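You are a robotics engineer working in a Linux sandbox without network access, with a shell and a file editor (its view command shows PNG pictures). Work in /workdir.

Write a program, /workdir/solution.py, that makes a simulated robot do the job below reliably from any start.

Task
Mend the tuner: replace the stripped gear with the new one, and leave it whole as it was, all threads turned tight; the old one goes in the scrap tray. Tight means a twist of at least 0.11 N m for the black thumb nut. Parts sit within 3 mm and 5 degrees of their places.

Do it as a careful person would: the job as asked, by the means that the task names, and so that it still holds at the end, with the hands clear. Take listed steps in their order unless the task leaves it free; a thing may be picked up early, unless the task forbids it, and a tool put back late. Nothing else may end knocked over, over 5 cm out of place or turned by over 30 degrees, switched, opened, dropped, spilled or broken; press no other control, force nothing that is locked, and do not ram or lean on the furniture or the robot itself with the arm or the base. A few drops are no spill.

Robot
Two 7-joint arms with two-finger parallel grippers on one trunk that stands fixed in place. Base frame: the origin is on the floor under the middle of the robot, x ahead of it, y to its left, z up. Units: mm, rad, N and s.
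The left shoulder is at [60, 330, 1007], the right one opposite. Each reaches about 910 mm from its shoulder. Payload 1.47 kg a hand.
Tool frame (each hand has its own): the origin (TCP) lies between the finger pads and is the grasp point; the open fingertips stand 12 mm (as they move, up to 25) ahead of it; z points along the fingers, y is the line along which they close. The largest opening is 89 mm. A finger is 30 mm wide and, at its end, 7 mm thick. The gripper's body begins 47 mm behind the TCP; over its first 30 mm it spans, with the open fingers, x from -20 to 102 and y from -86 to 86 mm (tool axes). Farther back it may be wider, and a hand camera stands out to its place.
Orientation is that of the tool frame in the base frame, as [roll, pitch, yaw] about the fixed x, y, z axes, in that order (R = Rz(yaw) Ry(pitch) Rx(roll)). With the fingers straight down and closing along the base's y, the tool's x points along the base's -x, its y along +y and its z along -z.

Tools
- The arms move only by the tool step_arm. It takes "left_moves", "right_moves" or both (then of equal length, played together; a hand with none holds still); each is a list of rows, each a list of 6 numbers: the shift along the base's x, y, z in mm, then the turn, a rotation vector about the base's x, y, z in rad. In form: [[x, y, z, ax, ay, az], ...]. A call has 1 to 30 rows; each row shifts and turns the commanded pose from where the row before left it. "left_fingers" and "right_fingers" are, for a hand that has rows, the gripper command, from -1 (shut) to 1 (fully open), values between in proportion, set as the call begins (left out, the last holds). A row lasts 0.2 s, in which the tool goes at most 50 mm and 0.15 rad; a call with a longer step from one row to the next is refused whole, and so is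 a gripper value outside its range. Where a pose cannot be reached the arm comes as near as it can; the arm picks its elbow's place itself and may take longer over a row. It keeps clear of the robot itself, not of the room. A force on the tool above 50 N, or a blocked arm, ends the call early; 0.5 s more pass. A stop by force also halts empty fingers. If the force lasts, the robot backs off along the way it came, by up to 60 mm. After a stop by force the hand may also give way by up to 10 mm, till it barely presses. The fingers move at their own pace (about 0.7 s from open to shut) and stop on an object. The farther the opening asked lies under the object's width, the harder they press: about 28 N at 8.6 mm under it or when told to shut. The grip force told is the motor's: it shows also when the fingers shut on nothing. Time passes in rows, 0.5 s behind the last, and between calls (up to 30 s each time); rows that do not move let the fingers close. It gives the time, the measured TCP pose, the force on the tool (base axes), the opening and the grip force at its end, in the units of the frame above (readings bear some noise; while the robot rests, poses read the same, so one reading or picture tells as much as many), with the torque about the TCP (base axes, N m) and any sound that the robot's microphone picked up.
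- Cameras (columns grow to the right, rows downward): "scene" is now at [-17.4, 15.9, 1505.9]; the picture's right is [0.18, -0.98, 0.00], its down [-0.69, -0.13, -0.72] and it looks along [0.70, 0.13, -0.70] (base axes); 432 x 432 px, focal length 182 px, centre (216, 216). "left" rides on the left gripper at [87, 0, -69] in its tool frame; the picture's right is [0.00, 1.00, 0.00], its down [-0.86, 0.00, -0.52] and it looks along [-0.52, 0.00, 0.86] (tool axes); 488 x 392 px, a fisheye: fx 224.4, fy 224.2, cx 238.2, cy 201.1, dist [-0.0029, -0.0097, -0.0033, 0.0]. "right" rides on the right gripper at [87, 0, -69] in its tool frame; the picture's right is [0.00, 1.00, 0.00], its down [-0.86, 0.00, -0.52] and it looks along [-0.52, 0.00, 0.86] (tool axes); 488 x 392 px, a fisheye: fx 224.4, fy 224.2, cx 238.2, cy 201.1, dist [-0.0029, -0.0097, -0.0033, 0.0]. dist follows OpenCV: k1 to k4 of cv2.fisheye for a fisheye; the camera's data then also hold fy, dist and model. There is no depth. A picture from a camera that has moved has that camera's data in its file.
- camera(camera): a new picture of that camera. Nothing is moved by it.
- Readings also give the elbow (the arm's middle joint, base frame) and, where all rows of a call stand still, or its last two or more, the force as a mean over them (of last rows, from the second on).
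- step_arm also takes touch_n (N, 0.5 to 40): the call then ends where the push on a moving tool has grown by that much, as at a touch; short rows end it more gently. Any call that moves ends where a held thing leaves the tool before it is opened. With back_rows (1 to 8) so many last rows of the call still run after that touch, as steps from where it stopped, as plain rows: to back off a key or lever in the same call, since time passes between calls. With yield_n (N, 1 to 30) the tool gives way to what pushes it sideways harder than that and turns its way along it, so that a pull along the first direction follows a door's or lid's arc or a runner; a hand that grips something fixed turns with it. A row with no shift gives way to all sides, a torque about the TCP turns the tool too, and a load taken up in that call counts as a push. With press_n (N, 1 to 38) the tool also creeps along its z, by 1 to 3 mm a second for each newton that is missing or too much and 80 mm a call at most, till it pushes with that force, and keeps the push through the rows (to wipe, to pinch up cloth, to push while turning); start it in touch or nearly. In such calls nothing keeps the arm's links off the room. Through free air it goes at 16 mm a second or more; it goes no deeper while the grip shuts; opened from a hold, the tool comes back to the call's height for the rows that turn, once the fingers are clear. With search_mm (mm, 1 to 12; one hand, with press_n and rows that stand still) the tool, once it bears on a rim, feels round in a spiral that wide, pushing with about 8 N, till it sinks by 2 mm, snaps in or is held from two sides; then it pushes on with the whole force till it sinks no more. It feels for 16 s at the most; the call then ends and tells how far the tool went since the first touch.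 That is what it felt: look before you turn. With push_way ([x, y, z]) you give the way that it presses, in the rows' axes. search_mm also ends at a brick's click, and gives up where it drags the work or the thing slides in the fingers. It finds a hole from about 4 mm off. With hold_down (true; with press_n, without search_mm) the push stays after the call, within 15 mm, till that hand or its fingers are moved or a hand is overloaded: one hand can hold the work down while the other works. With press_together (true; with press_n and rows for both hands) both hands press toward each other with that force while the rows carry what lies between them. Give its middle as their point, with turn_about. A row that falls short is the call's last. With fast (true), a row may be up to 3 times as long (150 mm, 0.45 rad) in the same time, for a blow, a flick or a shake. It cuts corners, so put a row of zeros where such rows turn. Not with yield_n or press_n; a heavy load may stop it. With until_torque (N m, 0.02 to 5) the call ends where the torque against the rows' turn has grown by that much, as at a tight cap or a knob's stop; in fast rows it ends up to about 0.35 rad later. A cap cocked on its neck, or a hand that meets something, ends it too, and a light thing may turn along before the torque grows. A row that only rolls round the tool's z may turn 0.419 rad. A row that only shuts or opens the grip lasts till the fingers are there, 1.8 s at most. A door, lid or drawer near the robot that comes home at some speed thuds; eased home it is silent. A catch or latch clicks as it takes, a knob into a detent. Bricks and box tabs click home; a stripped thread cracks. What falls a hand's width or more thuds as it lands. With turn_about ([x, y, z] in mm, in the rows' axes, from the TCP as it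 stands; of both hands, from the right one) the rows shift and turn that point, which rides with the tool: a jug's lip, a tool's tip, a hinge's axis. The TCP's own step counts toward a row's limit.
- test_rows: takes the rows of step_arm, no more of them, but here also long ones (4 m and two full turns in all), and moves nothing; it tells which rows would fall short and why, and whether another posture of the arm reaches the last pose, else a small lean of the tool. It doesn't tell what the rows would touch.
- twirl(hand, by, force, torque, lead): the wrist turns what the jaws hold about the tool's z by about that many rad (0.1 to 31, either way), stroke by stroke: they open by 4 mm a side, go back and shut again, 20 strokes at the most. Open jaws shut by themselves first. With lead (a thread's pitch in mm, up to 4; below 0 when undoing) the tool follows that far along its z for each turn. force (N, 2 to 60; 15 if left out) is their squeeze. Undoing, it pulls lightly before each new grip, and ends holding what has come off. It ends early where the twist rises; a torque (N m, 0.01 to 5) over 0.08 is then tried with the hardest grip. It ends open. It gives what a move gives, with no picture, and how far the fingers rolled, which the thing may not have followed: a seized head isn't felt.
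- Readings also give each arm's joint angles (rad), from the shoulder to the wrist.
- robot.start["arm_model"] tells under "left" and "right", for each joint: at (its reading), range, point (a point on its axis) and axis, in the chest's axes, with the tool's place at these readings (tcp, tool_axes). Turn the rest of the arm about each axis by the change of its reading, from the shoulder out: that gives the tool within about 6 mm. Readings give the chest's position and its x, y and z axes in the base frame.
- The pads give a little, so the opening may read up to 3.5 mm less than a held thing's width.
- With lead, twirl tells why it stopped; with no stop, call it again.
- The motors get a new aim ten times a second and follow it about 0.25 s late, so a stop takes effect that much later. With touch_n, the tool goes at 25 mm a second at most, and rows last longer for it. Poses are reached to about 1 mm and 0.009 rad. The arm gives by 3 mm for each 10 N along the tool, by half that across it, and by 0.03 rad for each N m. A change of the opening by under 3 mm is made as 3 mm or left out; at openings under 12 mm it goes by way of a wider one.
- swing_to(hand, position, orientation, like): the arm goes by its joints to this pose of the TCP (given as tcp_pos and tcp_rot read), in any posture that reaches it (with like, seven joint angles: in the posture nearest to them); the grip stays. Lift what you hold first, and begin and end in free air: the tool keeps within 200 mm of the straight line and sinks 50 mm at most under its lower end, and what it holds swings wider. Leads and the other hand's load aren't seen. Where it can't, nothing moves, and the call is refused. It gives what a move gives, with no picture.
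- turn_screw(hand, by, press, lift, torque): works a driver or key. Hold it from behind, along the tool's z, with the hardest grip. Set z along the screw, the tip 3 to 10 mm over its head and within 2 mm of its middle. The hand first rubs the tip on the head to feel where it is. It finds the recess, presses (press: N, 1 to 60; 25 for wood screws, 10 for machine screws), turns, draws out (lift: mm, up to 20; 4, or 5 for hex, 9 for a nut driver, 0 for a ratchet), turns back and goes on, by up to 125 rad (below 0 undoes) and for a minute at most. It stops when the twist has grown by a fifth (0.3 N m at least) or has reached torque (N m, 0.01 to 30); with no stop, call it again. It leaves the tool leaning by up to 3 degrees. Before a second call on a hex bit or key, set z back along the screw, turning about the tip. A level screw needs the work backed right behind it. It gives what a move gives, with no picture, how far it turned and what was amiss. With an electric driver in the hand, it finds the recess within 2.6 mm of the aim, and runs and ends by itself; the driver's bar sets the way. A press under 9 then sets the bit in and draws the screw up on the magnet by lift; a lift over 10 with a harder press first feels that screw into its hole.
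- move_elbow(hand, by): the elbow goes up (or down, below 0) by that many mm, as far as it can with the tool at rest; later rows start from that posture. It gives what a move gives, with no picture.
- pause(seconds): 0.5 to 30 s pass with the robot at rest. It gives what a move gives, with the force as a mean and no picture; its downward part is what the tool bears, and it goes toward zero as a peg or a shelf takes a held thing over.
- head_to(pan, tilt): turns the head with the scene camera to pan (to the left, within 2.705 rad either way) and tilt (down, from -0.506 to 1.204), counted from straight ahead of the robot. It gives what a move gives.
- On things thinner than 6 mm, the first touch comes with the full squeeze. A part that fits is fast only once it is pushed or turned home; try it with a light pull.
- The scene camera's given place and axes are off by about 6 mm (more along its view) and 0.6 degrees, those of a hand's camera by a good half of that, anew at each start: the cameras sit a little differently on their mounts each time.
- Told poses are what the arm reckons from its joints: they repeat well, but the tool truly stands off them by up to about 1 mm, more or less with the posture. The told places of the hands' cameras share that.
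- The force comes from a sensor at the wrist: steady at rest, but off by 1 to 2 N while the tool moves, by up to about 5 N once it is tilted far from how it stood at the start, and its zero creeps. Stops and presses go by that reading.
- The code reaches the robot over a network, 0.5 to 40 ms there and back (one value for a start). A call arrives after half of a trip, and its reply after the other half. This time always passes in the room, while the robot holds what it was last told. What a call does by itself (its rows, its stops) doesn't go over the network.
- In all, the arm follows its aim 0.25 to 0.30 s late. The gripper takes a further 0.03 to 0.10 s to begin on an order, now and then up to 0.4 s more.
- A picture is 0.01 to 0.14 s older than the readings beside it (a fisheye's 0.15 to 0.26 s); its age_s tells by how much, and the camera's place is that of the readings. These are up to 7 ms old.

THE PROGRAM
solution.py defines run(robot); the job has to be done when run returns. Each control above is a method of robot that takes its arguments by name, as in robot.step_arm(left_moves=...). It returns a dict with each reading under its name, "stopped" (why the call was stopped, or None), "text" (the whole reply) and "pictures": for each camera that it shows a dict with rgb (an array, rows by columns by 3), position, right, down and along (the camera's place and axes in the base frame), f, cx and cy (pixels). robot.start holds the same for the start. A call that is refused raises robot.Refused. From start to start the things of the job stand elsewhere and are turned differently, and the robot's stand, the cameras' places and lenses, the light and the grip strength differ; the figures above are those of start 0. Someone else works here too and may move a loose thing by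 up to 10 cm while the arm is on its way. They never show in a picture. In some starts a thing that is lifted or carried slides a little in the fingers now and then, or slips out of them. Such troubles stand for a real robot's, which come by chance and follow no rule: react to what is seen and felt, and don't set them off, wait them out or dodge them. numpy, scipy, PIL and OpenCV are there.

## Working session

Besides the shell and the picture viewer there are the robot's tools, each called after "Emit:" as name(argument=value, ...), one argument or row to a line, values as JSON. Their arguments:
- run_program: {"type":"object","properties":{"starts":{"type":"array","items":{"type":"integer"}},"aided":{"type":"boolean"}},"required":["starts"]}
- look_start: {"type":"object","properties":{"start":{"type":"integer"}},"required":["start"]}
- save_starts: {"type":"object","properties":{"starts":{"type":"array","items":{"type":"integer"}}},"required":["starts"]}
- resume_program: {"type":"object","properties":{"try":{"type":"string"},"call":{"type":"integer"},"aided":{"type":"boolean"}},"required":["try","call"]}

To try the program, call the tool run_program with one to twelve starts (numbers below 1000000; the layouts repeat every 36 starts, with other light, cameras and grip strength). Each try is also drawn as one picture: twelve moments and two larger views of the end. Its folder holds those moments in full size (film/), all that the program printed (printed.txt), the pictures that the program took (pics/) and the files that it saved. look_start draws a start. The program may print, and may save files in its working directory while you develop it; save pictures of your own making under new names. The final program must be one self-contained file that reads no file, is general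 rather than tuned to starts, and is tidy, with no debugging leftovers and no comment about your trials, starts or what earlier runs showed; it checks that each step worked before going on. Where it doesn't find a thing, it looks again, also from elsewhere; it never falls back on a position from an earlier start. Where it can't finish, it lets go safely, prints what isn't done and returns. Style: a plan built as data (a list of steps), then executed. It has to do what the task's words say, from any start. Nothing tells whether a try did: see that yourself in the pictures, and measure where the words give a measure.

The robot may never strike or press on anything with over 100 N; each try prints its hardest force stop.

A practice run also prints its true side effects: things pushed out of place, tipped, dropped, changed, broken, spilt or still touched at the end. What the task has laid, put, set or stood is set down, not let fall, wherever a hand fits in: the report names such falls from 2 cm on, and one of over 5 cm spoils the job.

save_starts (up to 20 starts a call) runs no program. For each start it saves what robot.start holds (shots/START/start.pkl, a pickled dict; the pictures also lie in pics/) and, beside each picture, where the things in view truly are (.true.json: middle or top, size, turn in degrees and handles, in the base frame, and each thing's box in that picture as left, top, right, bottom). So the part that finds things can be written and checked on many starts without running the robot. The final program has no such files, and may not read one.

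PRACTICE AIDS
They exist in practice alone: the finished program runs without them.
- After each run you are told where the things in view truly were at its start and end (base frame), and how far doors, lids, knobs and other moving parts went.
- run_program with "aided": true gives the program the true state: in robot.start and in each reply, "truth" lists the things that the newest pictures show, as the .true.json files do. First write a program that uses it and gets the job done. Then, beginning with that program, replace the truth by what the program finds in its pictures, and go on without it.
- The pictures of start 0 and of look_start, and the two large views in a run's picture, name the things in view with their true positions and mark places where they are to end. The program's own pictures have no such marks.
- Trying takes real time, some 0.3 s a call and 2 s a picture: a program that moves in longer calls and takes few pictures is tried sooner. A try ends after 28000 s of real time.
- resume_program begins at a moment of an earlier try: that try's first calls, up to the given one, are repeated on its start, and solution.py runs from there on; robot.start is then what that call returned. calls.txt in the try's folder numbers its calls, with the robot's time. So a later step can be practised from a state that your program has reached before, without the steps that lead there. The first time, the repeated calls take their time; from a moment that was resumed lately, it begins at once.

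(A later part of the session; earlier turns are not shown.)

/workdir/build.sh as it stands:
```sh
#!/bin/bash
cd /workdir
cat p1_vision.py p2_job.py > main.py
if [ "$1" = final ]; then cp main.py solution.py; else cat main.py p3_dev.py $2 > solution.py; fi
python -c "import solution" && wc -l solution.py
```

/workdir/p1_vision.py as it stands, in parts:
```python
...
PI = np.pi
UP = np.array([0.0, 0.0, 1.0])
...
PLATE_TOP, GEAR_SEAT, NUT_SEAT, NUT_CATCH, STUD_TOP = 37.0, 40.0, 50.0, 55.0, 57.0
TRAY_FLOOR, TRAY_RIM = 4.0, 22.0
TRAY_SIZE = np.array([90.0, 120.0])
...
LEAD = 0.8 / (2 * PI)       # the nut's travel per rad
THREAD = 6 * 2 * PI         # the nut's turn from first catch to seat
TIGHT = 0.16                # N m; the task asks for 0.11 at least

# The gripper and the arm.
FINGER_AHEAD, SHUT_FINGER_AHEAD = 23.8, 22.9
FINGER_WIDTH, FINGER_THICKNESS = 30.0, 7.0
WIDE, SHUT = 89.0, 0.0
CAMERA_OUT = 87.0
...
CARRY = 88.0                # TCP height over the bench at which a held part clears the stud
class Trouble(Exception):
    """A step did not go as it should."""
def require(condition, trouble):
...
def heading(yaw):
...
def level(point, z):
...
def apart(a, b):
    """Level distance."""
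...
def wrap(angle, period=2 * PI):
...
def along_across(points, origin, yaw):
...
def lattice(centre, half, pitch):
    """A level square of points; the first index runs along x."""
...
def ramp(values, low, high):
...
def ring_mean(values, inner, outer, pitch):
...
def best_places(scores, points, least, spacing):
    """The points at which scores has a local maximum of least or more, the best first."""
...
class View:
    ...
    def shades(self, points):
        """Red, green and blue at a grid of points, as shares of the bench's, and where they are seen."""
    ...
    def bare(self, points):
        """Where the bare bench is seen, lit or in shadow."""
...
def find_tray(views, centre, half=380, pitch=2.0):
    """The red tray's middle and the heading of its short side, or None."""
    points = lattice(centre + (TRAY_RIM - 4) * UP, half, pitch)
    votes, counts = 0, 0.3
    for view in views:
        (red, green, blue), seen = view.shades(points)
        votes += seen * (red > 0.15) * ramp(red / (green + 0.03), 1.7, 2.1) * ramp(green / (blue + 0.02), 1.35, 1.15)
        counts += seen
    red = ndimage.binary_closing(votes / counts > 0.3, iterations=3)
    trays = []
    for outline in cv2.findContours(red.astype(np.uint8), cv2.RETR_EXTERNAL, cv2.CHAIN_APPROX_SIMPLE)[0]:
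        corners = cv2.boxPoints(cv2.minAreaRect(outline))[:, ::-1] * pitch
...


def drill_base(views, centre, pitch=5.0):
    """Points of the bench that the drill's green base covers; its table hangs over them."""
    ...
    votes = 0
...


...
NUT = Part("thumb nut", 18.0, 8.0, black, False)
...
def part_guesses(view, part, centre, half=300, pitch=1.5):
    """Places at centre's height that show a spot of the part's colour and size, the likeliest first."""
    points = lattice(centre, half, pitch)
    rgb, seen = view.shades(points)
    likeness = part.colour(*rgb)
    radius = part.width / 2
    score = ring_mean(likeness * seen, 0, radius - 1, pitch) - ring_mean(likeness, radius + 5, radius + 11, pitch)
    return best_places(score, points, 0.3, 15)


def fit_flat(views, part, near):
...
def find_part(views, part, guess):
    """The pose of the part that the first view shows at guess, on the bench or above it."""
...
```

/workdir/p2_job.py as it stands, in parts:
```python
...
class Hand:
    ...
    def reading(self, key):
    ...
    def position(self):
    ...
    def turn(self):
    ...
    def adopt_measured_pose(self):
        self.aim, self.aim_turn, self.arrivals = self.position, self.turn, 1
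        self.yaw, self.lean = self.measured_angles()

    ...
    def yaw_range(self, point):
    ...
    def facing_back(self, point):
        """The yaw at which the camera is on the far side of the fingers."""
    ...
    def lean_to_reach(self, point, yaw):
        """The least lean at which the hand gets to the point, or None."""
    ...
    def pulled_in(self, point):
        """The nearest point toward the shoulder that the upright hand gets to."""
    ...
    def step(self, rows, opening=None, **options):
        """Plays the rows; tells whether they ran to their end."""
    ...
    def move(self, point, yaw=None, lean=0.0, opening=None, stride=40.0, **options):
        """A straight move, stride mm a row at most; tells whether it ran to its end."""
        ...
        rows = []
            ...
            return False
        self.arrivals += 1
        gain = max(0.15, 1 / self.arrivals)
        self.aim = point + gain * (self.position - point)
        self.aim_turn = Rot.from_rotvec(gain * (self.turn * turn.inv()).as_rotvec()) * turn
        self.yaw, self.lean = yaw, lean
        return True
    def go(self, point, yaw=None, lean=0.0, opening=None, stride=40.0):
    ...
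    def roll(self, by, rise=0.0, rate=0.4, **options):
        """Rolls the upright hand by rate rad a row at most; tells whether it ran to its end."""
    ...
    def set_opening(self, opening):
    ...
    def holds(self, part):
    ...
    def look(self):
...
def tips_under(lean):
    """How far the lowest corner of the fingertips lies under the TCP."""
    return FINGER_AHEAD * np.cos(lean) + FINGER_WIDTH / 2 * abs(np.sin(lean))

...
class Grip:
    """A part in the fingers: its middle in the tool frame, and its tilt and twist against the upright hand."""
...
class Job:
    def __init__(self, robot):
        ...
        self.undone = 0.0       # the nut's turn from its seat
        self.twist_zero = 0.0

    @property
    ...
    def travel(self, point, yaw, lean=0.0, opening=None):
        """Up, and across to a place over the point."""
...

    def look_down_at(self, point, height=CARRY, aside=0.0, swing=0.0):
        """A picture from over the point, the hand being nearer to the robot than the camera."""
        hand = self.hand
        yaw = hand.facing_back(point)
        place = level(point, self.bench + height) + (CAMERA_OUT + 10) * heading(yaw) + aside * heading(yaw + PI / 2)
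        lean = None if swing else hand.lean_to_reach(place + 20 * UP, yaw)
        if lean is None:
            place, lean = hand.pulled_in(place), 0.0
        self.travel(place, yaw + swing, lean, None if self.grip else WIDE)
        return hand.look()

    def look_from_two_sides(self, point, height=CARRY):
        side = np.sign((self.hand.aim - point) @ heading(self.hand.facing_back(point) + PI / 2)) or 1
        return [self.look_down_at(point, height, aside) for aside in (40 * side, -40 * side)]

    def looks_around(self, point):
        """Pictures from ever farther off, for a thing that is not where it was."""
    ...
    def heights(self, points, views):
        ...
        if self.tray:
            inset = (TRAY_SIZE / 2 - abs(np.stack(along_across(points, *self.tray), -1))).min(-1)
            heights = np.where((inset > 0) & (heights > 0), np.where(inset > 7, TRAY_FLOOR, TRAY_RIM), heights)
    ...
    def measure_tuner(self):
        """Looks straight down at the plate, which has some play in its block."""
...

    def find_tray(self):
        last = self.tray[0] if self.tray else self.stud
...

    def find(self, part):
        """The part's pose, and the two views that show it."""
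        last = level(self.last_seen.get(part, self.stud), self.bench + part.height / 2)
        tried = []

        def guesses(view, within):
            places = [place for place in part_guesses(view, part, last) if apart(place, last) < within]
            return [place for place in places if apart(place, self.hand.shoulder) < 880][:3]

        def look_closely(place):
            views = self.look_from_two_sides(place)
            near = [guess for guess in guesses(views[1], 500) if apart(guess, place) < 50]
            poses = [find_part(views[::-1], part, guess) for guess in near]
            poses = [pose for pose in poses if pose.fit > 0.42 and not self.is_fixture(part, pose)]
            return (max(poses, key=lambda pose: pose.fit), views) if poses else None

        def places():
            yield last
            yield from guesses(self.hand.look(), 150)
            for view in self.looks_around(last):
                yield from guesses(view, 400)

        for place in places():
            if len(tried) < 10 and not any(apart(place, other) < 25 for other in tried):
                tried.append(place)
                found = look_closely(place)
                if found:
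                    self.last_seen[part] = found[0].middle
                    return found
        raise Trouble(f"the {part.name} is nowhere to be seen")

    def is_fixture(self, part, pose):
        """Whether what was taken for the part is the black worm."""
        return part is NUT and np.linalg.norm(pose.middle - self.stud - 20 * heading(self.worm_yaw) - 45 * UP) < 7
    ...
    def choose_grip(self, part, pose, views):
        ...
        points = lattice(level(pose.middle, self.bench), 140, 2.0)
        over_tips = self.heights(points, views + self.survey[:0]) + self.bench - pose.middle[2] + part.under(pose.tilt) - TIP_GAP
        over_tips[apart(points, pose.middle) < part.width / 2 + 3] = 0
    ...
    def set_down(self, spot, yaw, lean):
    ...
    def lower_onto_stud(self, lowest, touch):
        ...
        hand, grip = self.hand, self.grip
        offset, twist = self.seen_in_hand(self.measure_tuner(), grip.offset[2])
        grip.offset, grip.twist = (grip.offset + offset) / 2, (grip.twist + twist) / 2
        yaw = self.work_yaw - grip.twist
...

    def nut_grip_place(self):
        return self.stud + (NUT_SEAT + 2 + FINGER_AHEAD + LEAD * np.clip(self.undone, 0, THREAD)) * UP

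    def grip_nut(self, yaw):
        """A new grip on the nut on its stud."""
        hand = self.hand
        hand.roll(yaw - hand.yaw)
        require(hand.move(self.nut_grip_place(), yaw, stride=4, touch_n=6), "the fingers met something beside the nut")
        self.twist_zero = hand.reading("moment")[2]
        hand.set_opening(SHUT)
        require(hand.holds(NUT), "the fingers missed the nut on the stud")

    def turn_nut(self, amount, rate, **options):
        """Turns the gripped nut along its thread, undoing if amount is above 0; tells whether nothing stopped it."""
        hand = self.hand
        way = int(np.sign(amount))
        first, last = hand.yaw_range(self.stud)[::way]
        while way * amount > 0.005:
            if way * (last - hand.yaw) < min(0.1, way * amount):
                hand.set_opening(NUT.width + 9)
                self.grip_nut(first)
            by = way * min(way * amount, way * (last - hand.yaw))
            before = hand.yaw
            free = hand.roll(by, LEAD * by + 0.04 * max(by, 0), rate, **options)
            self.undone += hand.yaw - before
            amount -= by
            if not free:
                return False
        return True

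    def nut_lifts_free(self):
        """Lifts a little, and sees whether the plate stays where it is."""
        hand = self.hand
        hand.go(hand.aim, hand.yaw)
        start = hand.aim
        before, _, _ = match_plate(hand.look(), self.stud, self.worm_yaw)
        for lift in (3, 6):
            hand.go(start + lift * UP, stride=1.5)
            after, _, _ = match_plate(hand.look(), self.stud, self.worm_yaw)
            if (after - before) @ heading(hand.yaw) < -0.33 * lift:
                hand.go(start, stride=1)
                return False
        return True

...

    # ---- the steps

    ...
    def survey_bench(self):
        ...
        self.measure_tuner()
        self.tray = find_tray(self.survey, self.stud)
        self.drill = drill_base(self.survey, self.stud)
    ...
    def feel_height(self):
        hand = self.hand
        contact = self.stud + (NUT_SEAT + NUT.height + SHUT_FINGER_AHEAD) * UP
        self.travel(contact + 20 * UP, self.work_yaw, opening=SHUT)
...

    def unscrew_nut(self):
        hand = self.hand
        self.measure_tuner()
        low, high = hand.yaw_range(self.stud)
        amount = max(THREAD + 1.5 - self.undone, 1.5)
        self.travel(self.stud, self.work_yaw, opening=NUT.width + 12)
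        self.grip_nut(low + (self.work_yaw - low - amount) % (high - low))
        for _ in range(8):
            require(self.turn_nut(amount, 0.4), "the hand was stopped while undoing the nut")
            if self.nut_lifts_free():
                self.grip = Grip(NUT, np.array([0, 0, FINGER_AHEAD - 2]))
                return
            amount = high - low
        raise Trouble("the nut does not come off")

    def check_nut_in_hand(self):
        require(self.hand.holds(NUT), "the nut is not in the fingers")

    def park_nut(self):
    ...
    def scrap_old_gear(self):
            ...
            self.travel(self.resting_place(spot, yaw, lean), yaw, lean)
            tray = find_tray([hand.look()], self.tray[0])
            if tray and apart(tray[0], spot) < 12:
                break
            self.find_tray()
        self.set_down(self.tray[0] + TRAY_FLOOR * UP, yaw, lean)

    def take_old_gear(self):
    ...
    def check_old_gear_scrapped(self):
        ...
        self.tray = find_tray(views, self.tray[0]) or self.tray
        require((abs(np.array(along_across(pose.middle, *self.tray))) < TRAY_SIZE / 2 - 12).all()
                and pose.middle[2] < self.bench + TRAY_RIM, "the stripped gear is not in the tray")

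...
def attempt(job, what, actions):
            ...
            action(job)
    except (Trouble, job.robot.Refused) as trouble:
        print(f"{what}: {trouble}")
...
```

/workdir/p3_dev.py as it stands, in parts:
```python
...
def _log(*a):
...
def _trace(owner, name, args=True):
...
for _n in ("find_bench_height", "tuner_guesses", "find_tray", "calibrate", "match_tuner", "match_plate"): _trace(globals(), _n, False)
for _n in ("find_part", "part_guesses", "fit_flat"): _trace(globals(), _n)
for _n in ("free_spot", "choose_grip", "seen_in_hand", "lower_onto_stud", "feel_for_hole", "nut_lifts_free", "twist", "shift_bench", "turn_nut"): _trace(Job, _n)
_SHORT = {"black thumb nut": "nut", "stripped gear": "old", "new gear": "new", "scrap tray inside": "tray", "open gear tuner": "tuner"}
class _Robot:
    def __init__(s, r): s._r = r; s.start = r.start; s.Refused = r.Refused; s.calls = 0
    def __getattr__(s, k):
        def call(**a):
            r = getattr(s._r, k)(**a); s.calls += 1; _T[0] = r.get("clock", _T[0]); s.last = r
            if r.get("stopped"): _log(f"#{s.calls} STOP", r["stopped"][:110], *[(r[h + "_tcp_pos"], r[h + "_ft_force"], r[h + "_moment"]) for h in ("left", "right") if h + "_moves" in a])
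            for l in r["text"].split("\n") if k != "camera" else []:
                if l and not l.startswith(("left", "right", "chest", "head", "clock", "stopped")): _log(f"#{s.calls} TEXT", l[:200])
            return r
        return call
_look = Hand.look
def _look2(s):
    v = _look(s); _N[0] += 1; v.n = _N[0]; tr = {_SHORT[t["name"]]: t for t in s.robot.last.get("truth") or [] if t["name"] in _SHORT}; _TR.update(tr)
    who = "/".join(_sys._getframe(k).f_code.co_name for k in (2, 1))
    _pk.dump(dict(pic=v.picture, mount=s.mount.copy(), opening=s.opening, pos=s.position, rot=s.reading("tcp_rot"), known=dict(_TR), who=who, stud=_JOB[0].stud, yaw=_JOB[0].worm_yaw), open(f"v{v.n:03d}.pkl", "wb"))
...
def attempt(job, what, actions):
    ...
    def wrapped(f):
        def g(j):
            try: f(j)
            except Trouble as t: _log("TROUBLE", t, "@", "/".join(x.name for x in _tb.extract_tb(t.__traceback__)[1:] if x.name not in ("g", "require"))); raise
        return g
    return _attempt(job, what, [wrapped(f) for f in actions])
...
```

Emit:
resume_program(
  try="runs/015_start16",
  call=45,
)

```text
start 16: the program ran to its end; ended at 116 s after 16 calls; force stops 0; side effects: tn nut is still touched; picture: runs/019_start16/film.png
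truly, at the start (base frame, mm): new gear middle [543.0, -271.0, 865.0], turned 20.0 degrees; black thumb nut middle [601.0, -78.0, 914.0], turned -135.0 degrees; stripped gear middle [601.0, -78.0, 905.0], turned -135.0 degrees; scrap tray inside top [674.0, 52.0, 864.0], turned -123.0 degrees; open gear tuner middle [577.0, -66.0, 893.0], turned -135.0 degrees; drill switch middle [717.0, -307.0, 1249.0], turned to -12.0 degrees (shut -12.0, open 12.0); scrap tray middle [674.0, 52.0, 871.0], turned -123.0 degrees; drill quill middle [757.0, -346.0, 1210.0], slid to -0.0 (shut 0.0, open 60.0)
truly, at the end (base frame, mm): new gear middle [543.0, -271.0, 865.0], turned 20.0 degrees; black thumb nut middle [601.0, -78.0, 917.0], turned -80.0 degrees; stripped gear middle [601.0, -78.0, 905.0], turned -134.0 degrees; scrap tray inside top [674.0, 52.0, 864.0], turned -123.0 degrees; open gear tuner middle [576.0, -66.0, 894.0], turned -134.0 degrees; scrap tray middle [674.0, 52.0, 871.0], turned -123.0 degrees; maple chip middle [803.0, -81.0, 865.0], turned -116.0 degrees; maple heel block middle [813.0, -134.0, 875.0], turned -135.0 degrees; walnut heel block middle [845.0, -208.0, 875.0], turned -135.0 degrees; maple chip middle [566.0, -368.0, 864.0], turned -158.0 degrees; mahogany brace middle [893.0, -94.0, 869.0], turned -135.0 degrees; maple brace middle [928.0, -51.0, 869.0], turned -135.0 degrees; drill chuck middle [757.0, -346.0, 1137.0], turned to 0.0 degrees (shut 0.0, open 360.0); beige wood middle [963.0, -86.0, 869.0], slid to 0.0 (shut 0.0, open 4.0); drill switch middle [717.0, -307.0, 1249.0], turned to -12.0 degrees (shut -12.0, open 12.0); drill quill middle [757.0, -346.0, 1210.0], slid to -0.0 (shut 0.0, open 60.0)
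truly, parts that move: drill switch turns from -12 (shut) to 12 (open) degrees: -12 at the start, -12 to -12 on the way, -12 at the end; drill quill slides from 0 (shut) to 60 (open) mm: -0 at the start, -0 to -0 on the way, -0 at the end; drill chuck turns from 0 (shut) to 360 (open) degrees: 0 at the start, 0 to 0 on the way, 0 at the end; beige wood slides from 0 (shut) to 4 (open) mm: 0 at the start, 0 to 0 on the way, 0 at the end
start [601.0, -77.9, 936.5] [0.5, 0.3, 0.1] -0.01 17.6 None
roll [600.8, -77.6, 937.7] [-0.1, 0.1, -0.2] -0.01 17.6 None
open [601.0, -77.6, 938.1] [0.3, 0.3, 0.0] -0.01 26.9 None
back [601.5, -78.2, 938.0] [0.4, 0.0, -0.5] -0.01 26.9 None
touch [601.3, -78.0, 937.6] [0.2, 0.0, -0.4] 0.0 26.9 None
shut [601.3, -77.9, 937.6] [0.1, 0.2, -0.1] -0.01 17.9 None
roll [601.0, -77.5, 939.8] [0.2, 0.0, -0.3] -0.01 17.9 None
open [601.1, -77.4, 940.0] [0.3, 0.0, -0.1] -0.01 26.9 None
back [601.5, -77.1, 939.3] [0.4, -0.3, -0.1] 0.0 26.9 None
touch [601.3, -77.8, 938.9] [0.2, 0.1, -0.2] 0.0 26.9 None
shut [601.3, -77.9, 938.9] [0.3, -0.3, -0.1] 0.0 17.9 None
roll [600.9, -77.6, 939.8] [0.2, -0.2, -0.1] -0.02 17.9 None
open [600.6, -77.5, 940.9] [0.3, 0.0, -0.2] -0.01 26.9 None
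back [601.0, -77.2, 941.0] [0.3, 0.3, -0.2] 0.0 26.9 None
touch [601.3, -77.8, 940.9] [0.3, 0.3, -0.2] 0.0 26.9 None
shut [601.3, -77.8, 941.0] [0.5, 0.0, 0.1] 0.0 17.9 None
roll [600.8, -77.8, 941.7] [0.9, -0.2, -0.3] -0.01 17.9 None
```

```bash
cd /workdir && python - <<'E'
import re
p=open('p1_vision.py').read()
p=p.replace("FINGER_AHEAD, SHUT_FINGER_AHEAD = 23.8, 22.9","FINGER_AHEAD = 24.0")
p=p.replace("TIGHT = 0.16                # N m; the task asks for 0.11 at least",
"TIGHT, TIGHT_ENOUGH = 0.16, 0.125   # N m: the aim, and what will do where the fingers slip first\nFLAT = 2 * PI / 12          # the nut's turn from one of its flats to the next\nTUNER_WEIGHT = 1.4")
p=p.replace('''    likeness = part.colour(*rgb)
    radius = part.width / 2
    score = ring_mean(likeness * seen, 0, radius - 1, pitch) - ring_mean(likeness, radius + 5, radius + 11, pitch)
    return best_places(score, points, 0.3, 15)
''','''    likeness = part.colour(*rgb)
    radius = part.width / 2
    score = ring_mean(likeness * seen, 0, radius - 1, pitch) - ring_mean(likeness, radius + 5, radius + 11, pitch)
    on_bench = ring_mean(view.bare(points), 20, 80, pitch) > 0.25
    return best_places(score * on_bench * (apart(points, centre) < half - 25), points, 0.3, 15)
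''')
p=p.replace('''def drill_base(views''','''def tray_red(red, green, blue):
    return (red > 0.15) * ramp(red / (green + 0.03), 1.7, 2.1) * ramp(green / (blue + 0.02), 1.35, 1.15)


def tray_inset(points, tray):
    return (TRAY_SIZE / 2 - abs(np.stack(along_across(points, *tray), -1))).min(-1)


def tray_is_at(view, tray):
    """Whether a view that may show only some of the tray has it where it was."""
    points = lattice(tray[0] + (TRAY_RIM - 4) * UP, 170, 2.0)
    rgb, seen = view.shades(points)
    red, inside = seen & (tray_red(*rgb) > 0.3), seen & (tray_inset(points, tray) > 0)
    return (red & inside).sum() > 0.65 * (red | inside).sum()


def drill_base(views''')
p=p.replace('''        (red, green, blue), seen = view.shades(points)
        votes += seen * (red > 0.15) * ramp(red / (green + 0.03), 1.7, 2.1) * ramp(green / (blue + 0.02), 1.35, 1.15)
''','''        rgb, seen = view.shades(points)
        votes += seen * tray_red(*rgb)
''')
# move the two helpers ahead of find_tray
m=re.search(r'def tray_red.*?\n\n\n(?=def tray_is_at)',p,re.S); blk=m.group(0); p=p.replace(blk,''); p=p.replace('def find_tray(',blk+'def find_tray(')
open('p1_vision.py','w').write(p)

j=open('p2_job.py').read()
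j=j.replace("self.aim, self.aim_turn, self.arrivals = self.position, self.turn, 1","self.aim, self.aim_turn = self.position, self.turn")
j=j.replace('''        self.arrivals += 1
        gain = max(0.15, 1 / self.arrivals)
        self.aim = point + gain * (self.position - point)
        self.aim_turn = Rot.from_rotvec(gain * (self.turn * turn.inv()).as_rotvec()) * turn
''','''        self.aim = (point + self.position) / 2
        self.aim_turn = Rot.from_rotvec((self.turn * turn.inv()).as_rotvec() / 2) * turn
''')
j=j.replace('''    def look_down_at(self, point, height=CARRY, aside=0.0, swing=0.0):
        """A picture from over the point, the hand being nearer to the robot than the camera."""
        hand = self.hand
        yaw = hand.facing_back(point)
        place = level(point, self.bench + height) + (CAMERA_OUT + 10) * heading(yaw) + aside * heading(yaw + PI / 2)
        lean = None if swing else hand.lean_to_reach(place + 20 * UP, yaw)
        if lean is None:
            place, lean = hand.pulled_in(place), 0.0
        self.travel(place, yaw + swing, lean, None if self.grip else WIDE)
        return hand.look()

    def look_from_two_sides(self, point, height=CARRY):
        side = np.sign((self.hand.aim - point) @ heading(self.hand.facing_back(point) + PI / 2)) or 1
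''','''    def viewing_yaw(self, point):
        """The yaw at which a picture from over the point shows mostly bench, so that it is well exposed."""
        back = self.hand.facing_back(point)
        if apart(point, self.stud) < 120:
            return back
        return back + np.clip(wrap(np.arctan2(*(self.stud - point)[1::-1]) - back), -2.2, 2.2)

    def clear_of_drill(self, place, yaw):
        """The nearest place toward the tuner at which the hand has room beside the drill."""
        for share in np.linspace(0, 1, 20):
            nearer = place + share * level(self.stud - place, 0)
            along, across = along_across(self.drill, nearer, yaw)
            if not ((along > -135) & (along < 60) & (abs(across) < 100)).any():
                break
        return nearer

    def look_down_at(self, point, height=CARRY, aside=0.0, swing=0.0):
        hand = self.hand
        yaw = self.viewing_yaw(point)
        place = level(point, self.bench + height) + (CAMERA_OUT + 10) * heading(yaw) + aside * heading(yaw + PI / 2)
        yaw = np.clip(yaw + swing, *hand.yaw_range(place))
        place = self.clear_of_drill(place, yaw)
        lean = None if swing else hand.lean_to_reach(place + 20 * UP, yaw)
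        if lean is None:
            place, lean = hand.pulled_in(place), 0.0
        self.travel(place, yaw, lean, None if self.grip else WIDE)
        return hand.look()

    def look_from_two_sides(self, point, height=CARRY):
        side = np.sign((self.hand.aim - point) @ heading(self.viewing_yaw(point) + PI / 2)) or 1
''')
j=j.replace("inset = (TRAY_SIZE / 2 - abs(np.stack(along_across(points, *self.tray), -1))).min(-1)","inset = tray_inset(points, self.tray)")
a=j.index("    def find(self, part):"); b=j.index("    def is_fixture")
j=j[:a]+'''    def find(self, part):
        """The part's pose, and the two views that show it."""
        last = level(self.last_seen.get(part, self.stud), self.bench + part.height / 2)
        places, tried, farther = [last], [], self.looks_around(last)
        while len(tried) < 10:
            places = [place for place in places if all(apart(place, other) > 25 for other in tried)]
            if places:
                tried.append(places.pop(0))
                views = self.look_from_two_sides(tried[-1])
                pose = self.pose_near(part, tried[-1], views)
                if pose:
                    self.last_seen[part] = pose.middle
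                    return pose, views
            else:
                views = list(itertools.islice(farther, 1))
                if not views:
                    break
            places += [place for view in views for place in part_guesses(view, part, last)[:3] if self.may_lie_at(place)]
        raise Trouble(f"the {part.name} is nowhere to be seen")

    def may_lie_at(self, place):
        return apart(place, self.hand.shoulder) < 880 and (apart(self.drill, place) > 10).all()

    def pose_near(self, part, place, views):
        poses = []
        for ordered in (views, views[::-1]):
            guesses = [guess for guess in part_guesses(ordered[0], part, place, 150) if apart(guess, place) < 50]
            poses += [find_part(ordered, part, guess) for guess in guesses[:3]
                      if all(apart(guess, pose.middle) > 5 for pose in poses)]
        poses = [pose for pose in poses if pose.fit > 0.42 and not self.is_fixture(part, pose)]
        return max(poses, key=lambda pose: pose.fit, default=None)

'''+j[b:]
j=j.replace("views + self.survey[:0]","views")
a=j.index("    def nut_grip_place"); b=j.index("    # ---- the steps")
j=j[:a]+'''    def grip_nut(self, yaw):
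        """A new grip on the nut on its stud."""
        hand = self.hand
        hand.roll(yaw - hand.yaw)
        place = self.stud + (NUT_SEAT + 1.5 + FINGER_AHEAD + LEAD * np.clip(self.undone, 0, THREAD)) * UP
        require(hand.move(place, yaw, stride=4, touch_n=6), "the fingers met something beside the nut")
        self.unloaded += 0.5 * (np.array([hand.reading("ft_force")[2], hand.reading("moment")[2]]) - self.unloaded)
        hand.set_opening(SHUT)
        require(hand.holds(NUT), "the fingers missed the nut on the stud")

    def regrip_nut(self, yaw):
        self.hand.set_opening(NUT.width + 9)
        self.grip_nut(yaw)

    def turn_nut(self, amount, rate, **options):
        """Turns the gripped nut along its thread, undoing if amount is above 0; tells whether nothing stopped it."""
        hand = self.hand
        way = int(np.sign(amount))
        first, last = hand.yaw_range(self.stud)[::way]
        while way * amount > 0.005:
            if way * (last - hand.yaw) < min(0.1, way * amount):
                self.regrip_nut(first)
            by = way * min(way * amount, way * (last - hand.yaw))
            before = hand.yaw
            free = hand.roll(by, LEAD * by, rate, **options)
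            self.undone += hand.yaw - before
            amount -= by
            if not free:
                return False
        return True

    def twist_after(self, turn):
        self.turn_nut(turn, 0.2)
        return abs(self.hand.reading("moment")[2] - self.unloaded[1])

    def break_nut_loose(self):
        """While the nut is tight the fingers slip over its flats, and each flat gives it a push."""
        undone = self.undone
        for _ in range(30):
            self.turn_nut(2 * FLAT, 0.4)
            self.undone = undone
            if np.mean([self.twist_after(FLAT / 4) for _ in range(4)]) < 0.04:
                return
        raise Trouble("the nut is too tight for the fingers")

    def nut_lifts_free(self):
        """Lifts a little, and feels whether the tuner hangs on."""
        hand = self.hand
        start = hand.aim
        hand.go(start + 4 * UP, stride=1.5)
        hand.step([np.zeros(6)] * 5)
        if hand.reading("ft_force")[2] - self.unloaded[0] > -TUNER_WEIGHT / 2:
            return True
        hand.go(start, stride=1)
        return False

    def wind_up(self):
        """Turns on in small steps while the twist grows; tells whether the nut got tight."""
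        twists = []
        while len(twists) < 45 and (len(twists) < 6 or max(twists) > 0.06):
            twists.append(self.twist_after(-0.025))
            if twists[-1] >= TIGHT:
                return True
        return len(twists) == 45 and np.sort(twists)[-3:].mean() >= TIGHT_ENOUGH

'''+j[b:]
j=j.replace("        self.twist_zero = 0.0\n","        self.unloaded = np.zeros(2)     # what the wrist reads as upward force and as twist when it bears nothing\n")
j=j.replace('''        self.measure_tuner()
        self.tray = find_tray(self.survey, self.stud)''','''        self.tray = find_tray(self.survey, self.stud)''')
j=j.replace("SHUT_FINGER_AHEAD","FINGER_AHEAD")
a=j.index("    def unscrew_nut"); b=j.index("    def check_nut_in_hand")
j=j[:a]+'''    def unscrew_nut(self):
        hand = self.hand
        self.measure_tuner()
        low, high = hand.yaw_range(self.stud)
        self.travel(self.stud, self.work_yaw, opening=NUT.width + 12)
        self.grip_nut(self.work_yaw)
        self.break_nut_loose()
        require(self.turn_nut(max(THREAD + 1.5 - (high - low) - self.undone, 0.01), 0.4), "the nut jams")
        for _ in range(8):
            self.regrip_nut(low)
            require(self.turn_nut(high - low, 0.4), "the nut jams")
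            depth = hand.position[2] - self.bench - NUT_CATCH - NUT.height / 2
            if self.nut_lifts_free():
                self.grip = Grip(NUT, np.array([0, 0, depth]))
                return
        raise Trouble("the nut does not come off")

'''+j[b:]
j=j.replace('''            tray = find_tray([hand.look()], self.tray[0])
            if tray and apart(tray[0], spot) < 12:
                break
            self.find_tray()
        self.set_down(self.tray[0] + TRAY_FLOOR * UP, yaw, lean)
''','''            if tray_is_at(hand.look(), self.tray):
                return self.set_down(spot, yaw, lean)
            self.find_tray()
        raise Trouble("the scrap tray is not where it seems to be")
''')
j=j.replace('''require((abs(np.array(along_across(pose.middle, *self.tray))) < TRAY_SIZE / 2 - 12).all()
                and pose.middle[2] < self.bench + TRAY_RIM, "the stripped gear is not in the tray")''','''require(tray_inset(pose.middle, self.tray) > 12 and pose.middle[2] < self.bench + TRAY_RIM,
                "the stripped gear is not in the tray")''')
j=j.replace("except (Trouble, job.robot.Refused) as trouble:","except Exception as trouble:")
open('p2_job.py','w').write(j)

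d=open('p3_dev.py').read()
d=d.replace('"nut_lifts_free", "twist", "shift_bench", "turn_nut"','"nut_lifts_free", "shift_bench", "wind_up", "break_nut_loose"')
d=d.replace('for _n in ("find_part", "part_guesses", "fit_flat"): _trace(globals(), _n)','''for _n in ("find_part", "part_guesses", "fit_flat"): _trace(globals(), _n)
_trace(globals(), "tray_is_at", False)
_ta = Job.twist_after
def _ta2(s, t):
    r = _ta(s, t); _log(f"twist {t:.2f} undone {s.undone:.2f} -> {r:.3f}"); return r
Job.twist_after = _ta2
_gn = Job.grip_nut
def _gn2(s, y):
    _gn(s, y); _log(f"#{s.robot.calls} grip_nut undone {s.undone:.1f} tcp {s.hand.position} open {s.hand.opening} grasp {s.hand.reading('grasp_force')} F {s.hand.reading('ft_force')} unloaded {s.unloaded}")
Job.grip_nut = _gn2
_nl = Job.nut_lifts_free
def _nl2(s):
    r = _nl(s); _log("lift F", s.hand.reading("ft_force"), s.unloaded, s.hand.position, r); return r
Job.nut_lifts_free = _nl2''')
d=d.replace('''            except Trouble as t: _log("TROUBLE", t, "@", "/".join(x.name for x in _tb.extract_tb(t.__traceback__)[1:] if x.name not in ("g", "require"))); raise''','''            except Trouble as t: _log("TROUBLE", t, "@", "/".join(x.name for x in _tb.extract_tb(t.__traceback__)[1:] if x.name not in ("g", "require"))); raise
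            except Exception: _log("TROUBLE", _tb.format_exc()); raise''')
d=d.replace('"/".join(_sys._getframe(k).f_code.co_name for k in (2, 1))','"/".join(_sys._getframe(k).f_code.co_name for k in (3, 2))').replace("for k in (3, 2))","for k in (2, 1))")
open('p3_dev.py','w').write(d)
E
./build.sh dev
```

```text
1370 solution.py
```

Emit:
run_program(
  starts=[3,16,7,10,17,31],
  aided=true,
)

```text
start 3: the program ran to its end; ended at 313 s after 188 calls; force stops 0; side effects: none; picture: runs/020_start3/film.png
truly, at the start (base frame, mm): new gear middle [474.0, -31.0, 865.0], turned 83.0 degrees; black thumb nut middle [566.0, 99.0, 914.0], turned -135.0 degrees; stripped gear middle [566.0, 99.0, 905.0], turned -135.0 degrees; scrap tray inside top [684.0, 192.0, 864.0], turned -129.0 degrees; drill feed lever middle [670.0, -232.0, 1306.0], turned to -0.0 degrees (shut 0.0, open 100.0); drill chuck middle [721.0, -170.0, 1137.0], turned to 0.0 degrees (shut 0.0, open 360.0); maple chip middle [530.0, -191.0, 864.0], turned -158.0 degrees; open gear tuner middle [541.0, 111.0, 893.0], turned -135.0 degrees
truly, at the end (base frame, mm): new gear middle [474.0, -31.0, 865.0], turned 83.0 degrees; black thumb nut middle [620.0, 43.0, 864.0], turned -6.0 degrees; stripped gear middle [533.0, 176.0, 865.0], turned 168.0 degrees; scrap tray inside top [684.0, 192.0, 864.0], turned -129.0 degrees; open gear tuner middle [541.0, 110.0, 893.0], turned -134.0 degrees; maple chip middle [530.0, -191.0, 864.0], turned -158.0 degrees; scrap tray middle [684.0, 192.0, 871.0], turned -129.0 degrees; drill feed lever middle [670.0, -232.0, 1306.0], turned to -0.0 degrees (shut 0.0, open 100.0)
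truly, parts that move: drill feed lever turns from 0 (shut) to 100 (open) degrees: -0 at the start, -0 to -0 on the way, -0 at the end; drill chuck turns from 0 (shut) to 360 (open) degrees: 0 at the start, 0 to 0 on the way, 0 at the end; drill quill slides from 0 (shut) to 60 (open) mm: -0 at the start, -0 to -0 on the way, -0 at the end; drill switch turns from -12 (shut) to 12 (open) degrees: -12 at the start, -12 to -12 on the way, -12 at the end; beige wood slides from 0 (shut) to 15 (open) mm: 0 at the start, 0 to 0 on the way, 0 at the end; beige wood slides from 0 (shut) to 4 (open) mm: 0 at the start, 0 to 0 on the way, 0 at the end
put the stripped gear in the scrap tray: the place for the part is not as it looked
put the stripped gear in the scrap tray: the place for the part is not as it looked
put the stripped gear in the scrap tray: the place for the part is not as it looked
put the stripped gear in the scrap tray: the place for the part is not as it looked
put the stripped gear in the scrap tray: the place for the part is not as it looked
put the stripped gear in the scrap tray: the place for the part is not as it looked
Not done: put the stripped gear in the scrap tray; seat the new gear; screw the thumb nut on tight; take the hands away
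t=313 real=303

start 16: the program ran to its end; ended at 568 s after 343 calls; force stops 0; side effects: none; picture: runs/020_start16/film.png
truly, at the start (base frame, mm): new gear middle [543.0, -271.0, 865.0], turned 20.0 degrees; black thumb nut middle [601.0, -78.0, 914.0], turned -135.0 degrees; stripped gear middle [601.0, -78.0, 905.0], turned -135.0 degrees; scrap tray inside top [674.0, 52.0, 864.0], turned -123.0 degrees; open gear tuner middle [577.0, -66.0, 893.0], turned -135.0 degrees; drill switch middle [717.0, -307.0, 1249.0], turned to -12.0 degrees (shut -12.0, open 12.0); scrap tray middle [674.0, 52.0, 871.0], turned -123.0 degrees; drill quill middle [757.0, -346.0, 1210.0], slid to -0.0 (shut 0.0, open 60.0)
truly, at the end (base frame, mm): new gear middle [543.0, -271.0, 865.0], turned 20.0 degrees; black thumb nut middle [654.0, -134.0, 864.0], turned -2.0 degrees; stripped gear middle [674.0, 51.0, 869.0], turned -157.0 degrees; scrap tray inside top [674.0, 52.0, 864.0], turned -123.0 degrees; open gear tuner middle [576.0, -66.0, 893.0], turned -135.0 degrees; maple chip middle [566.0, -368.0, 864.0], turned -158.0 degrees; drill switch middle [717.0, -307.0, 1249.0], turned to -12.0 degrees (shut -12.0, open 12.0); drill chuck middle [757.0, -346.0, 1137.0], turned to 0.0 degrees (shut 0.0, open 360.0)
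truly, parts that move: drill switch turns from -12 (shut) to 12 (open) degrees: -12 at the start, -12 to -12 on the way, -12 at the end; drill quill slides from 0 (shut) to 60 (open) mm: -0 at the start, -0 to -0 on the way, -0 at the end; drill chuck turns from 0 (shut) to 360 (open) degrees: 0 at the start, 0 to 0 on the way, 0 at the end; drill feed lever turns from 0 (shut) to 100 (open) degrees: -0 at the start, -0 to -0 on the way, -0 at the end; beige wood slides from 0 (shut) to 15 (open) mm: 0 at the start, 0 to 0 on the way, 0 at the end; beige wood slides from 0 (shut) to 4 (open) mm: 0 at the start, 0 to 0 on the way, 0 at the end
seat the new gear: the new gear is nowhere to be seen
seat the new gear: the new gear is nowhere to be seen
seat the new gear: the new gear is nowhere to be seen
seat the new gear: the new gear is nowhere to be seen
seat the new gear: the new gear is nowhere to be seen
seat the new gear: the new gear is nowhere to be seen
seat the new gear: the new gear is nowhere to be seen
Not done: seat the new gear; screw the thumb nut on tight; take the hands away
t=568 real=488

start 7: the program ran to its end; ended at 555 s after 308 calls; force stops 0; side effects: none; picture: runs/020_start7/film.png
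truly, at the start (base frame, mm): new gear middle [501.0, -57.0, 865.0], turned -103.0 degrees; black thumb nut middle [636.0, 28.0, 914.0], turned -135.0 degrees; stripped gear middle [636.0, 28.0, 905.0], turned -135.0 degrees; scrap tray inside top [734.0, 160.0, 864.0], turned -156.0 degrees; open gear tuner middle [612.0, 40.0, 893.0], turned -135.0 degrees; maple chip middle [601.0, -262.0, 864.0], turned -158.0 degrees
truly, at the end (base frame, mm): new gear middle [501.0, -57.0, 865.0], turned -103.0 degrees; black thumb nut middle [604.0, 105.0, 864.0], turned -1.0 degrees; stripped gear middle [734.0, 160.0, 869.0], turned 165.0 degrees; scrap tray inside top [734.0, 160.0, 864.0], turned -156.0 degrees; open gear tuner middle [612.0, 40.0, 893.0], turned -135.0 degrees; maple chip middle [601.0, -262.0, 864.0], turned -158.0 degrees
truly, parts that move: drill feed lever turns from 0 (shut) to 100 (open) degrees: -0 at the start, -0 to -0 on the way, -0 at the end; drill switch turns from -12 (shut) to 12 (open) degrees: -12 at the start, -12 to -12 on the way, -12 at the end; drill chuck turns from 0 (shut) to 360 (open) degrees: 0 at the start, 0 to 0 on the way, 0 at the end; drill quill slides from 0 (shut) to 60 (open) mm: -0 at the start, -0 to -0 on the way, -0 at the end; beige wood slides from 0 (shut) to 15 (open) mm: 0 at the start, 0 to 0 on the way, 0 at the end; beige wood slides from 0 (shut) to 4 (open) mm: 0 at the start, 0 to 0 on the way, 0 at the end
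seat the new gear: the new gear is nowhere to be seen
seat the new gear: the new gear is nowhere to be seen
seat the new gear: the new gear is nowhere to be seen
seat the new gear: the new gear is nowhere to be seen
seat the new gear: the new gear is nowhere to be seen
seat the new gear: the new gear is nowhere to be seen
seat the new gear: the new gear is nowhere to be seen
Not done: seat the new gear; screw the thumb nut on tight; take the hands away
t=555 real=468

start 10: the program ran to its end; ended at 562 s after 315 calls; force stops 0; side effects: none; picture: runs/020_start10/film.png
truly, at the start (base frame, mm): new gear middle [527.0, 27.0, 865.0], turned 173.0 degrees; black thumb nut middle [636.0, 28.0, 914.0], turned -135.0 degrees; stripped gear middle [636.0, 28.0, 905.0], turned -135.0 degrees; scrap tray inside top [739.0, 152.0, 864.0], turned -116.0 degrees; open gear tuner middle [612.0, 40.0, 893.0], turned -135.0 degrees; drill feed lever middle [740.0, -303.0, 1306.0], turned to -0.0 degrees (shut 0.0, open 100.0); maple chip middle [601.0, -262.0, 864.0], turned -158.0 degrees; drill chuck middle [792.0, -240.0, 1137.0], turned to 0.0 degrees (shut 0.0, open 360.0)
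truly, at the end (base frame, mm): new gear middle [527.0, 27.0, 865.0], turned 173.0 degrees; black thumb nut middle [604.0, 104.0, 864.0], turned 3.0 degrees; stripped gear middle [739.0, 152.0, 869.0], turned 166.0 degrees; scrap tray inside top [739.0, 152.0, 864.0], turned -116.0 degrees; open gear tuner middle [612.0, 40.0, 893.0], turned -135.0 degrees; maple chip middle [601.0, -262.0, 864.0], turned -158.0 degrees
truly, parts that move: drill feed lever turns from 0 (shut) to 100 (open) degrees: -0 at the start, -0 to -0 on the way, -0 at the end; drill chuck turns from 0 (shut) to 360 (open) degrees: 0 at the start, 0 to 0 on the way, 0 at the end; drill switch turns from -12 (shut) to 12 (open) degrees: -12 at the start, -12 to -12 on the way, -12 at the end; drill quill slides from 0 (shut) to 60 (open) mm: -0 at the start, -0 to -0 on the way, -0 at the end; beige wood slides from 0 (shut) to 15 (open) mm: 0 at the start, 0 to 0 on the way, 0 at the end; beige wood slides from 0 (shut) to 4 (open) mm: 0 at the start, 0 to 0 on the way, 0 at the end
put the stripped gear in the scrap tray: the part slipped out of the fingers
put the stripped gear in the scrap tray: the stripped gear has moved
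put the stripped gear in the scrap tray: the part slipped out of the fingers
seat the new gear: the new gear is nowhere to be seen
seat the new gear: the new gear is nowhere to be seen
seat the new gear: the new gear is nowhere to be seen
seat the new gear: the new gear is nowhere to be seen
seat the new gear: the hand did not get where it was sent
seat the new gear: the hand did not get where it was sent
seat the new gear: the hand did not get where it was sent
Not done: seat the new gear; screw the thumb nut on tight; take the hands away
t=562 real=498

start 17: the program ran to its end; ended at 703 s after 370 calls; force stops 0; side effects: none; picture: runs/020_start17/film.png
truly, at the start (base frame, mm): new gear middle [467.0, 26.0, 865.0], turned 80.0 degrees; black thumb nut middle [636.0, 28.0, 914.0], turned -135.0 degrees; stripped gear middle [636.0, 28.0, 905.0], turned -135.0 degrees; scrap tray inside top [748.0, 130.0, 864.0], turned -107.0 degrees; open gear tuner middle [612.0, 40.0, 893.0], turned -135.0 degrees; drill feed lever middle [740.0, -303.0, 1306.0], turned to -0.0 degrees (shut 0.0, open 100.0); drill quill middle [792.0, -240.0, 1210.0], slid to -0.0 (shut 0.0, open 60.0); drill chuck middle [792.0, -240.0, 1137.0], turned to 0.0 degrees (shut 0.0, open 360.0); maple chip middle [601.0, -262.0, 864.0], turned -158.0 degrees
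truly, at the end (base frame, mm): new gear middle [467.0, 26.0, 865.0], turned 80.0 degrees; black thumb nut middle [604.0, 105.0, 864.0], turned -3.0 degrees; stripped gear middle [747.0, 130.0, 869.0], turned 164.0 degrees; scrap tray inside top [748.0, 130.0, 864.0], turned -107.0 degrees; open gear tuner middle [612.0, 40.0, 893.0], turned -135.0 degrees; maple chip middle [601.0, -262.0, 864.0], turned -158.0 degrees
truly, parts that move: drill feed lever turns from 0 (shut) to 100 (open) degrees: -0 at the start, -0 to -0 on the way, -0 at the end; drill quill slides from 0 (shut) to 60 (open) mm: -0 at the start, -0 to -0 on the way, -0 at the end; drill chuck turns from 0 (shut) to 360 (open) degrees: 0 at the start, 0 to 0 on the way, 0 at the end; drill switch turns from -12 (shut) to 12 (open) degrees: -12 at the start, -12 to -12 on the way, -12 at the end; beige wood slides from 0 (shut) to 15 (open) mm: 0 at the start, 0 to 0 on the way, 0 at the end; beige wood slides from 0 (shut) to 4 (open) mm: 0 at the start, 0 to 0 on the way, 0 at the end
put the stripped gear in the scrap tray: the place for the part is not as it looked
put the stripped gear in the scrap tray: the place for the part is not as it looked
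put the stripped gear in the scrap tray: the place for the part is not as it looked
seat the new gear: the new gear is nowhere to be seen
seat the new gear: the new gear is nowhere to be seen
seat the new gear: the new gear is nowhere to be seen
seat the new gear: the new gear is nowhere to be seen
seat the new gear: the new gear is nowhere to be seen
seat the new gear: the new gear is nowhere to be seen
seat the new gear: the new gear is nowhere to be seen
Not done: seat the new gear; screw the thumb nut on tight; take the hands away
t=702 real=585

start 31: the program ran to its end; ended at 296 s after 173 calls; force stops 0; side effects: none; picture: runs/020_start31/film.png
truly, at the start (base frame, mm): new gear middle [752.0, 35.0, 865.0], turned 53.0 degrees; black thumb nut middle [636.0, 28.0, 914.0], turned -135.0 degrees; stripped gear middle [636.0, 28.0, 905.0], turned -135.0 degrees; scrap tray inside top [712.0, 152.0, 864.0], turned -138.0 degrees; open gear tuner middle [612.0, 40.0, 893.0], turned -135.0 degrees; drill switch middle [752.0, -201.0, 1249.0], turned to -12.0 degrees (shut -12.0, open 12.0); maple chip middle [601.0, -262.0, 864.0], turned -158.0 degrees; drill feed lever middle [740.0, -303.0, 1306.0], turned to -0.0 degrees (shut 0.0, open 100.0)
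truly, at the end (base frame, mm): new gear middle [752.0, 35.0, 865.0], turned 53.0 degrees; black thumb nut middle [604.0, 106.0, 864.0], turned -6.0 degrees; stripped gear middle [569.0, -36.0, 865.0], turned 165.0 degrees; scrap tray inside top [712.0, 152.0, 864.0], turned -138.0 degrees; open gear tuner middle [611.0, 40.0, 893.0], turned -135.0 degrees; maple chip middle [601.0, -262.0, 864.0], turned -158.0 degrees
truly, parts that move: drill switch turns from -12 (shut) to 12 (open) degrees: -12 at the start, -12 to -12 on the way, -12 at the end; drill feed lever turns from 0 (shut) to 100 (open) degrees: -0 at the start, -0 to -0 on the way, -0 at the end; drill chuck turns from 0 (shut) to 360 (open) degrees: 0 at the start, 0 to 0 on the way, 0 at the end; drill quill slides from 0 (shut) to 60 (open) mm: -0 at the start, -0 to -0 on the way, -0 at the end; beige wood slides from 0 (shut) to 15 (open) mm: 0 at the start, 0 to 0 on the way, 0 at the end; beige wood slides from 0 (shut) to 4 (open) mm: 0 at the start, 0 to 0 on the way, 0 at the end
put the stripped gear in the scrap tray: the place for the part is not as it looked
put the stripped gear in the scrap tray: the place for the part is not as it looked
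put the stripped gear in the scrap tray: the place for the part is not as it looked
put the stripped gear in the scrap tray: the place for the part is not as it looked
put the stripped gear in the scrap tray: the place for the part is not as it looked
put the stripped gear in the scrap tray: the place for the part is not as it looked
Not done: put the stripped gear in the scrap tray; seat the new gear; screw the thumb nut on tight; take the hands away
t=296 real=288
```

```bash
cd /workdir && grep -A22 "==== seat the new" runs/020_start7/log.txt | head -24 | cut -c1-200; echo; grep -A22 "==== put the str" runs/020_start3/log.txt | head -24 | cut -c1-250; echo; grep -h "shift_bench\|lift F\|break_nut" runs/020_start*/log.txt | cut -c1-150 | awk 'NR%4!=1'
```

```text
 217.4 #125 ==== seat the new gear
 225.0 #127 v22 look_down_at/_look2 tcp [563.7  29.6 948.9] yaw 0.55 open 88.9  
 226.6 #129 v23 look_down_at/_look2 tcp [604.9 -38.7 947.9] yaw 0.55 open 88.9  
 226.6 part_guesses v22 new gear [502.16 -55.38 865.2 ] 150 -> ([500.66 -56.88 865.2 ])
 226.6 fit_flat (v22, v23) new gear [500.66 -56.88 865.2 ] -> Pose[[504.1 -62.7 865.2] yaw 1.6 tilt 0.00 fit 0.35]
 226.6 find_part (v22, v23) new gear [500.66 -56.88 865.2 ] -> Pose[[504.1 -62.7 865.2] yaw -16.4 tilt 0.00 fit 0.35]
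 226.6 part_guesses v23 new gear [502.16 -55.38 865.2 ] 150 -> ([500.66 -56.88 865.2 ])
 226.6 fit_flat (v23, v22) new gear [500.66 -56.88 865.2 ] -> Pose[[504.1 -62.7 865.2] yaw 1.6 tilt 0.00 fit 0.35]
 226.6 find_part (v23, v22) new gear [500.66 -56.88 865.2 ] -> Pose[[504.1 -62.7 865.2] yaw -16.4 tilt 0.00 fit 0.35]
 226.6 part_guesses v22 new gear [502.16 -55.38 865.2 ] -> ([500.66 -56.88 865.2 ])
 226.6 part_guesses v23 new gear [502.16 -55.38 865.2 ] -> ([500.66 -56.88 865.2 ])
 230.2 #131 v24 look_down_at/_look2 tcp [ 584.9   -3.8 1050.7] yaw 0.55 open 88.9  
 230.2 part_guesses v24 new gear [502.16 -55.38 865.2 ] -> ([500.66 -56.88 865.2 ])
 233.6 #133 v25 look_down_at/_look2 tcp [ 585.6   -4.7 1050.4] yaw 2.05 open 88.9  
 233.6 part_guesses v25 new gear [502.16 -55.38 865.2 ] -> ([502.16 -56.88 865.2 ])
 237.8 #135 v26 look_down_at/_look2 tcp [ 585.4   -4.4 1050.6] yaw -0.02 open 88.9  
 237.8 part_guesses v26 new gear [502.16 -55.38 865.2 ] -> ([502.16 -56.88 865.2 ])
 243.0 #137 v27 look_down_at/_look2 tcp [ 549.6   71.  1050.3] yaw 2.66 open 88.9  
 243.0 part_guesses v27 new gear [502.16 -55.38 865.2 ] -> ([500.66 -56.88 865.2 ])
 246.4 #139 v28 look_down_at/_look2 tcp [ 549.3   70.8 1050.5] yaw 4.16 open 88.9  
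 246.4 part_guesses v28 new gear [502.16 -55.38 865.2 ] -> ([500.66 -55.38 865.2 ])
 252.2 #141 v29 look_down_at/_look2 tcp [ 549.4   71.2 1050.4] yaw 1.16 open 88.9  
 252.2 part_guesses v29 new gear [502.16 -55.38 865.2 ] -> ([500.66 -56.88 865.2 ])
--

 198.2 #118 ==== put the stripped gear in the scrap tray
 201.4 #120 v16 measure_tuner/_look2 tcp [509.   42.1 948.6] yaw 3.93 open 88.3  
 201.4 match_plate -> ([564.34  97.64 860.5 ], -2.36, 0.37)
 204.1 #123 v17 take/_look2 tcp [567.6 100.4 948.9] yaw 3.92 open 41.9  
 204.1 fit_flat (v17) stripped gear [564.34  97.64 905.5 ] -> Pose[[565.06  98.85 905.5 ] yaw 7.7 tilt 0.00 fit 0.51]
 210.6 #128 v18 look_down_at/_look2 tcp [603.  128.4 970.5] yaw 3.80 open 27.5 HELD [-3.8  -0.03 20.51] tilt 0 twist 1.0 {old: ([600, 126, 950], -141, 0)}
 210.6 find_tray -> ([682.81 191.21 867.96], 0.90)
 213.0 #130 v19 scrap_old_gear/_look2 tcp [687.8 190.5 948.7] yaw 2.92 open 27.5 HELD [-5.01 -0.5  20.7 ] tilt 0 twist 0.5 {old: ([683, 192, 928], 168, 0)}
 213.0 tray_is_at -> True
 221.4 TROUBLE the place for the part is not as it looked @ scrap_old_gear/set_down
 221.4 #134 ==== get the hand clear
 223.1 #135 ==== put the stripped gear in the scrap tray
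 225.5 #137 v20 look_down_at/_look2 tcp [606.7 131.5 970. ] yaw 3.81 open 27.5 HELD [-4.52 -0.29 20.99] tilt 0 twist 1.1 {old: ([603, 129, 949], -141, 0)}
 225.5 find_tray -> ([682.81 191.21 867.96], 0.90)
 227.9 #139 v21 scrap_old_gear/_look2 tcp [687.4 190.  949.2] yaw 2.92 open 27.5 HELD [-4.77 -1.01 21.19] tilt 0 twist 0.5 {old: ([683, 192, 928], 168, 0)}
 227.9 tray_is_at -> True
 236.3 TROUBLE the place for the part is not as it looked @ scrap_old_gear/set_down
 236.3 #143 ==== get the hand clear
 238.0 #144 ==== put the stripped gear in the scrap tray
 240.5 #146 v22 look_down_at/_look2 tcp [606.5 131.2 970.1] yaw 3.81 open 27.5 HELD [-4.07 -0.45 20.11] tilt 0 twist 1.1 {old: ([603, 129, 950], -141, 0)}
 240.5 find_tray -> ([682.86 190.92 867.96], 0.89)
 242.9 #148 v23 scrap_old_gear/_look2 tcp [687.2 190.3 948.8] yaw 2.92 open 27.5 HELD [-4.42 -0.84 20.81] tilt 0 twist 1.3 {old: ([683, 192, 928], 169, 0)}
 242.9 tray_is_at -> True
 251.3 TROUBLE the place for the part is not as it looked @ scrap_old_gear/set_down

  46.9 shift_bench  0.01 -> None
  99.3 break_nut_loose  -> None
 173.8 lift F [ 0.   0.2 -0.4] [ 0.04 -0.01] [634.6  26.4 943.6] True
  44.1 shift_bench  -2.91 -> None
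  88.4 break_nut_loose  -> None
 167.0 lift F [ 0.1  0.3 -0.1] [-0.16 -0.01] [600.1 -78.2 943.4] True
  47.7 shift_bench  -6.83 -> None
  99.3 break_nut_loose  -> None
 169.7 lift F [ 0.2  0.3 -0.4] [-0.01 -0.02] [635.2  27.4 945.3] True
  46.8 shift_bench  -7.46 -> None
 104.9 break_nut_loose  -> None
 180.0 lift F [-0.1 -0.5  0. ] [ 0.24 -0.01] [564.6  97.8 946.1] True
  45.4 shift_bench  8.53 -> None
  98.1 break_nut_loose  -> None
 170.8 lift F [ 0.2 -0.7  0.3] [ 0.47 -0.01] [635.7  27.8 943.1] True
  45.8 shift_bench  -3.19 -> None
  95.9 break_nut_loose  -> None
 169.0 lift F [-0.2  0.  -0.3] [-0.26 -0.01] [635.6  27.6 942.9] True
```

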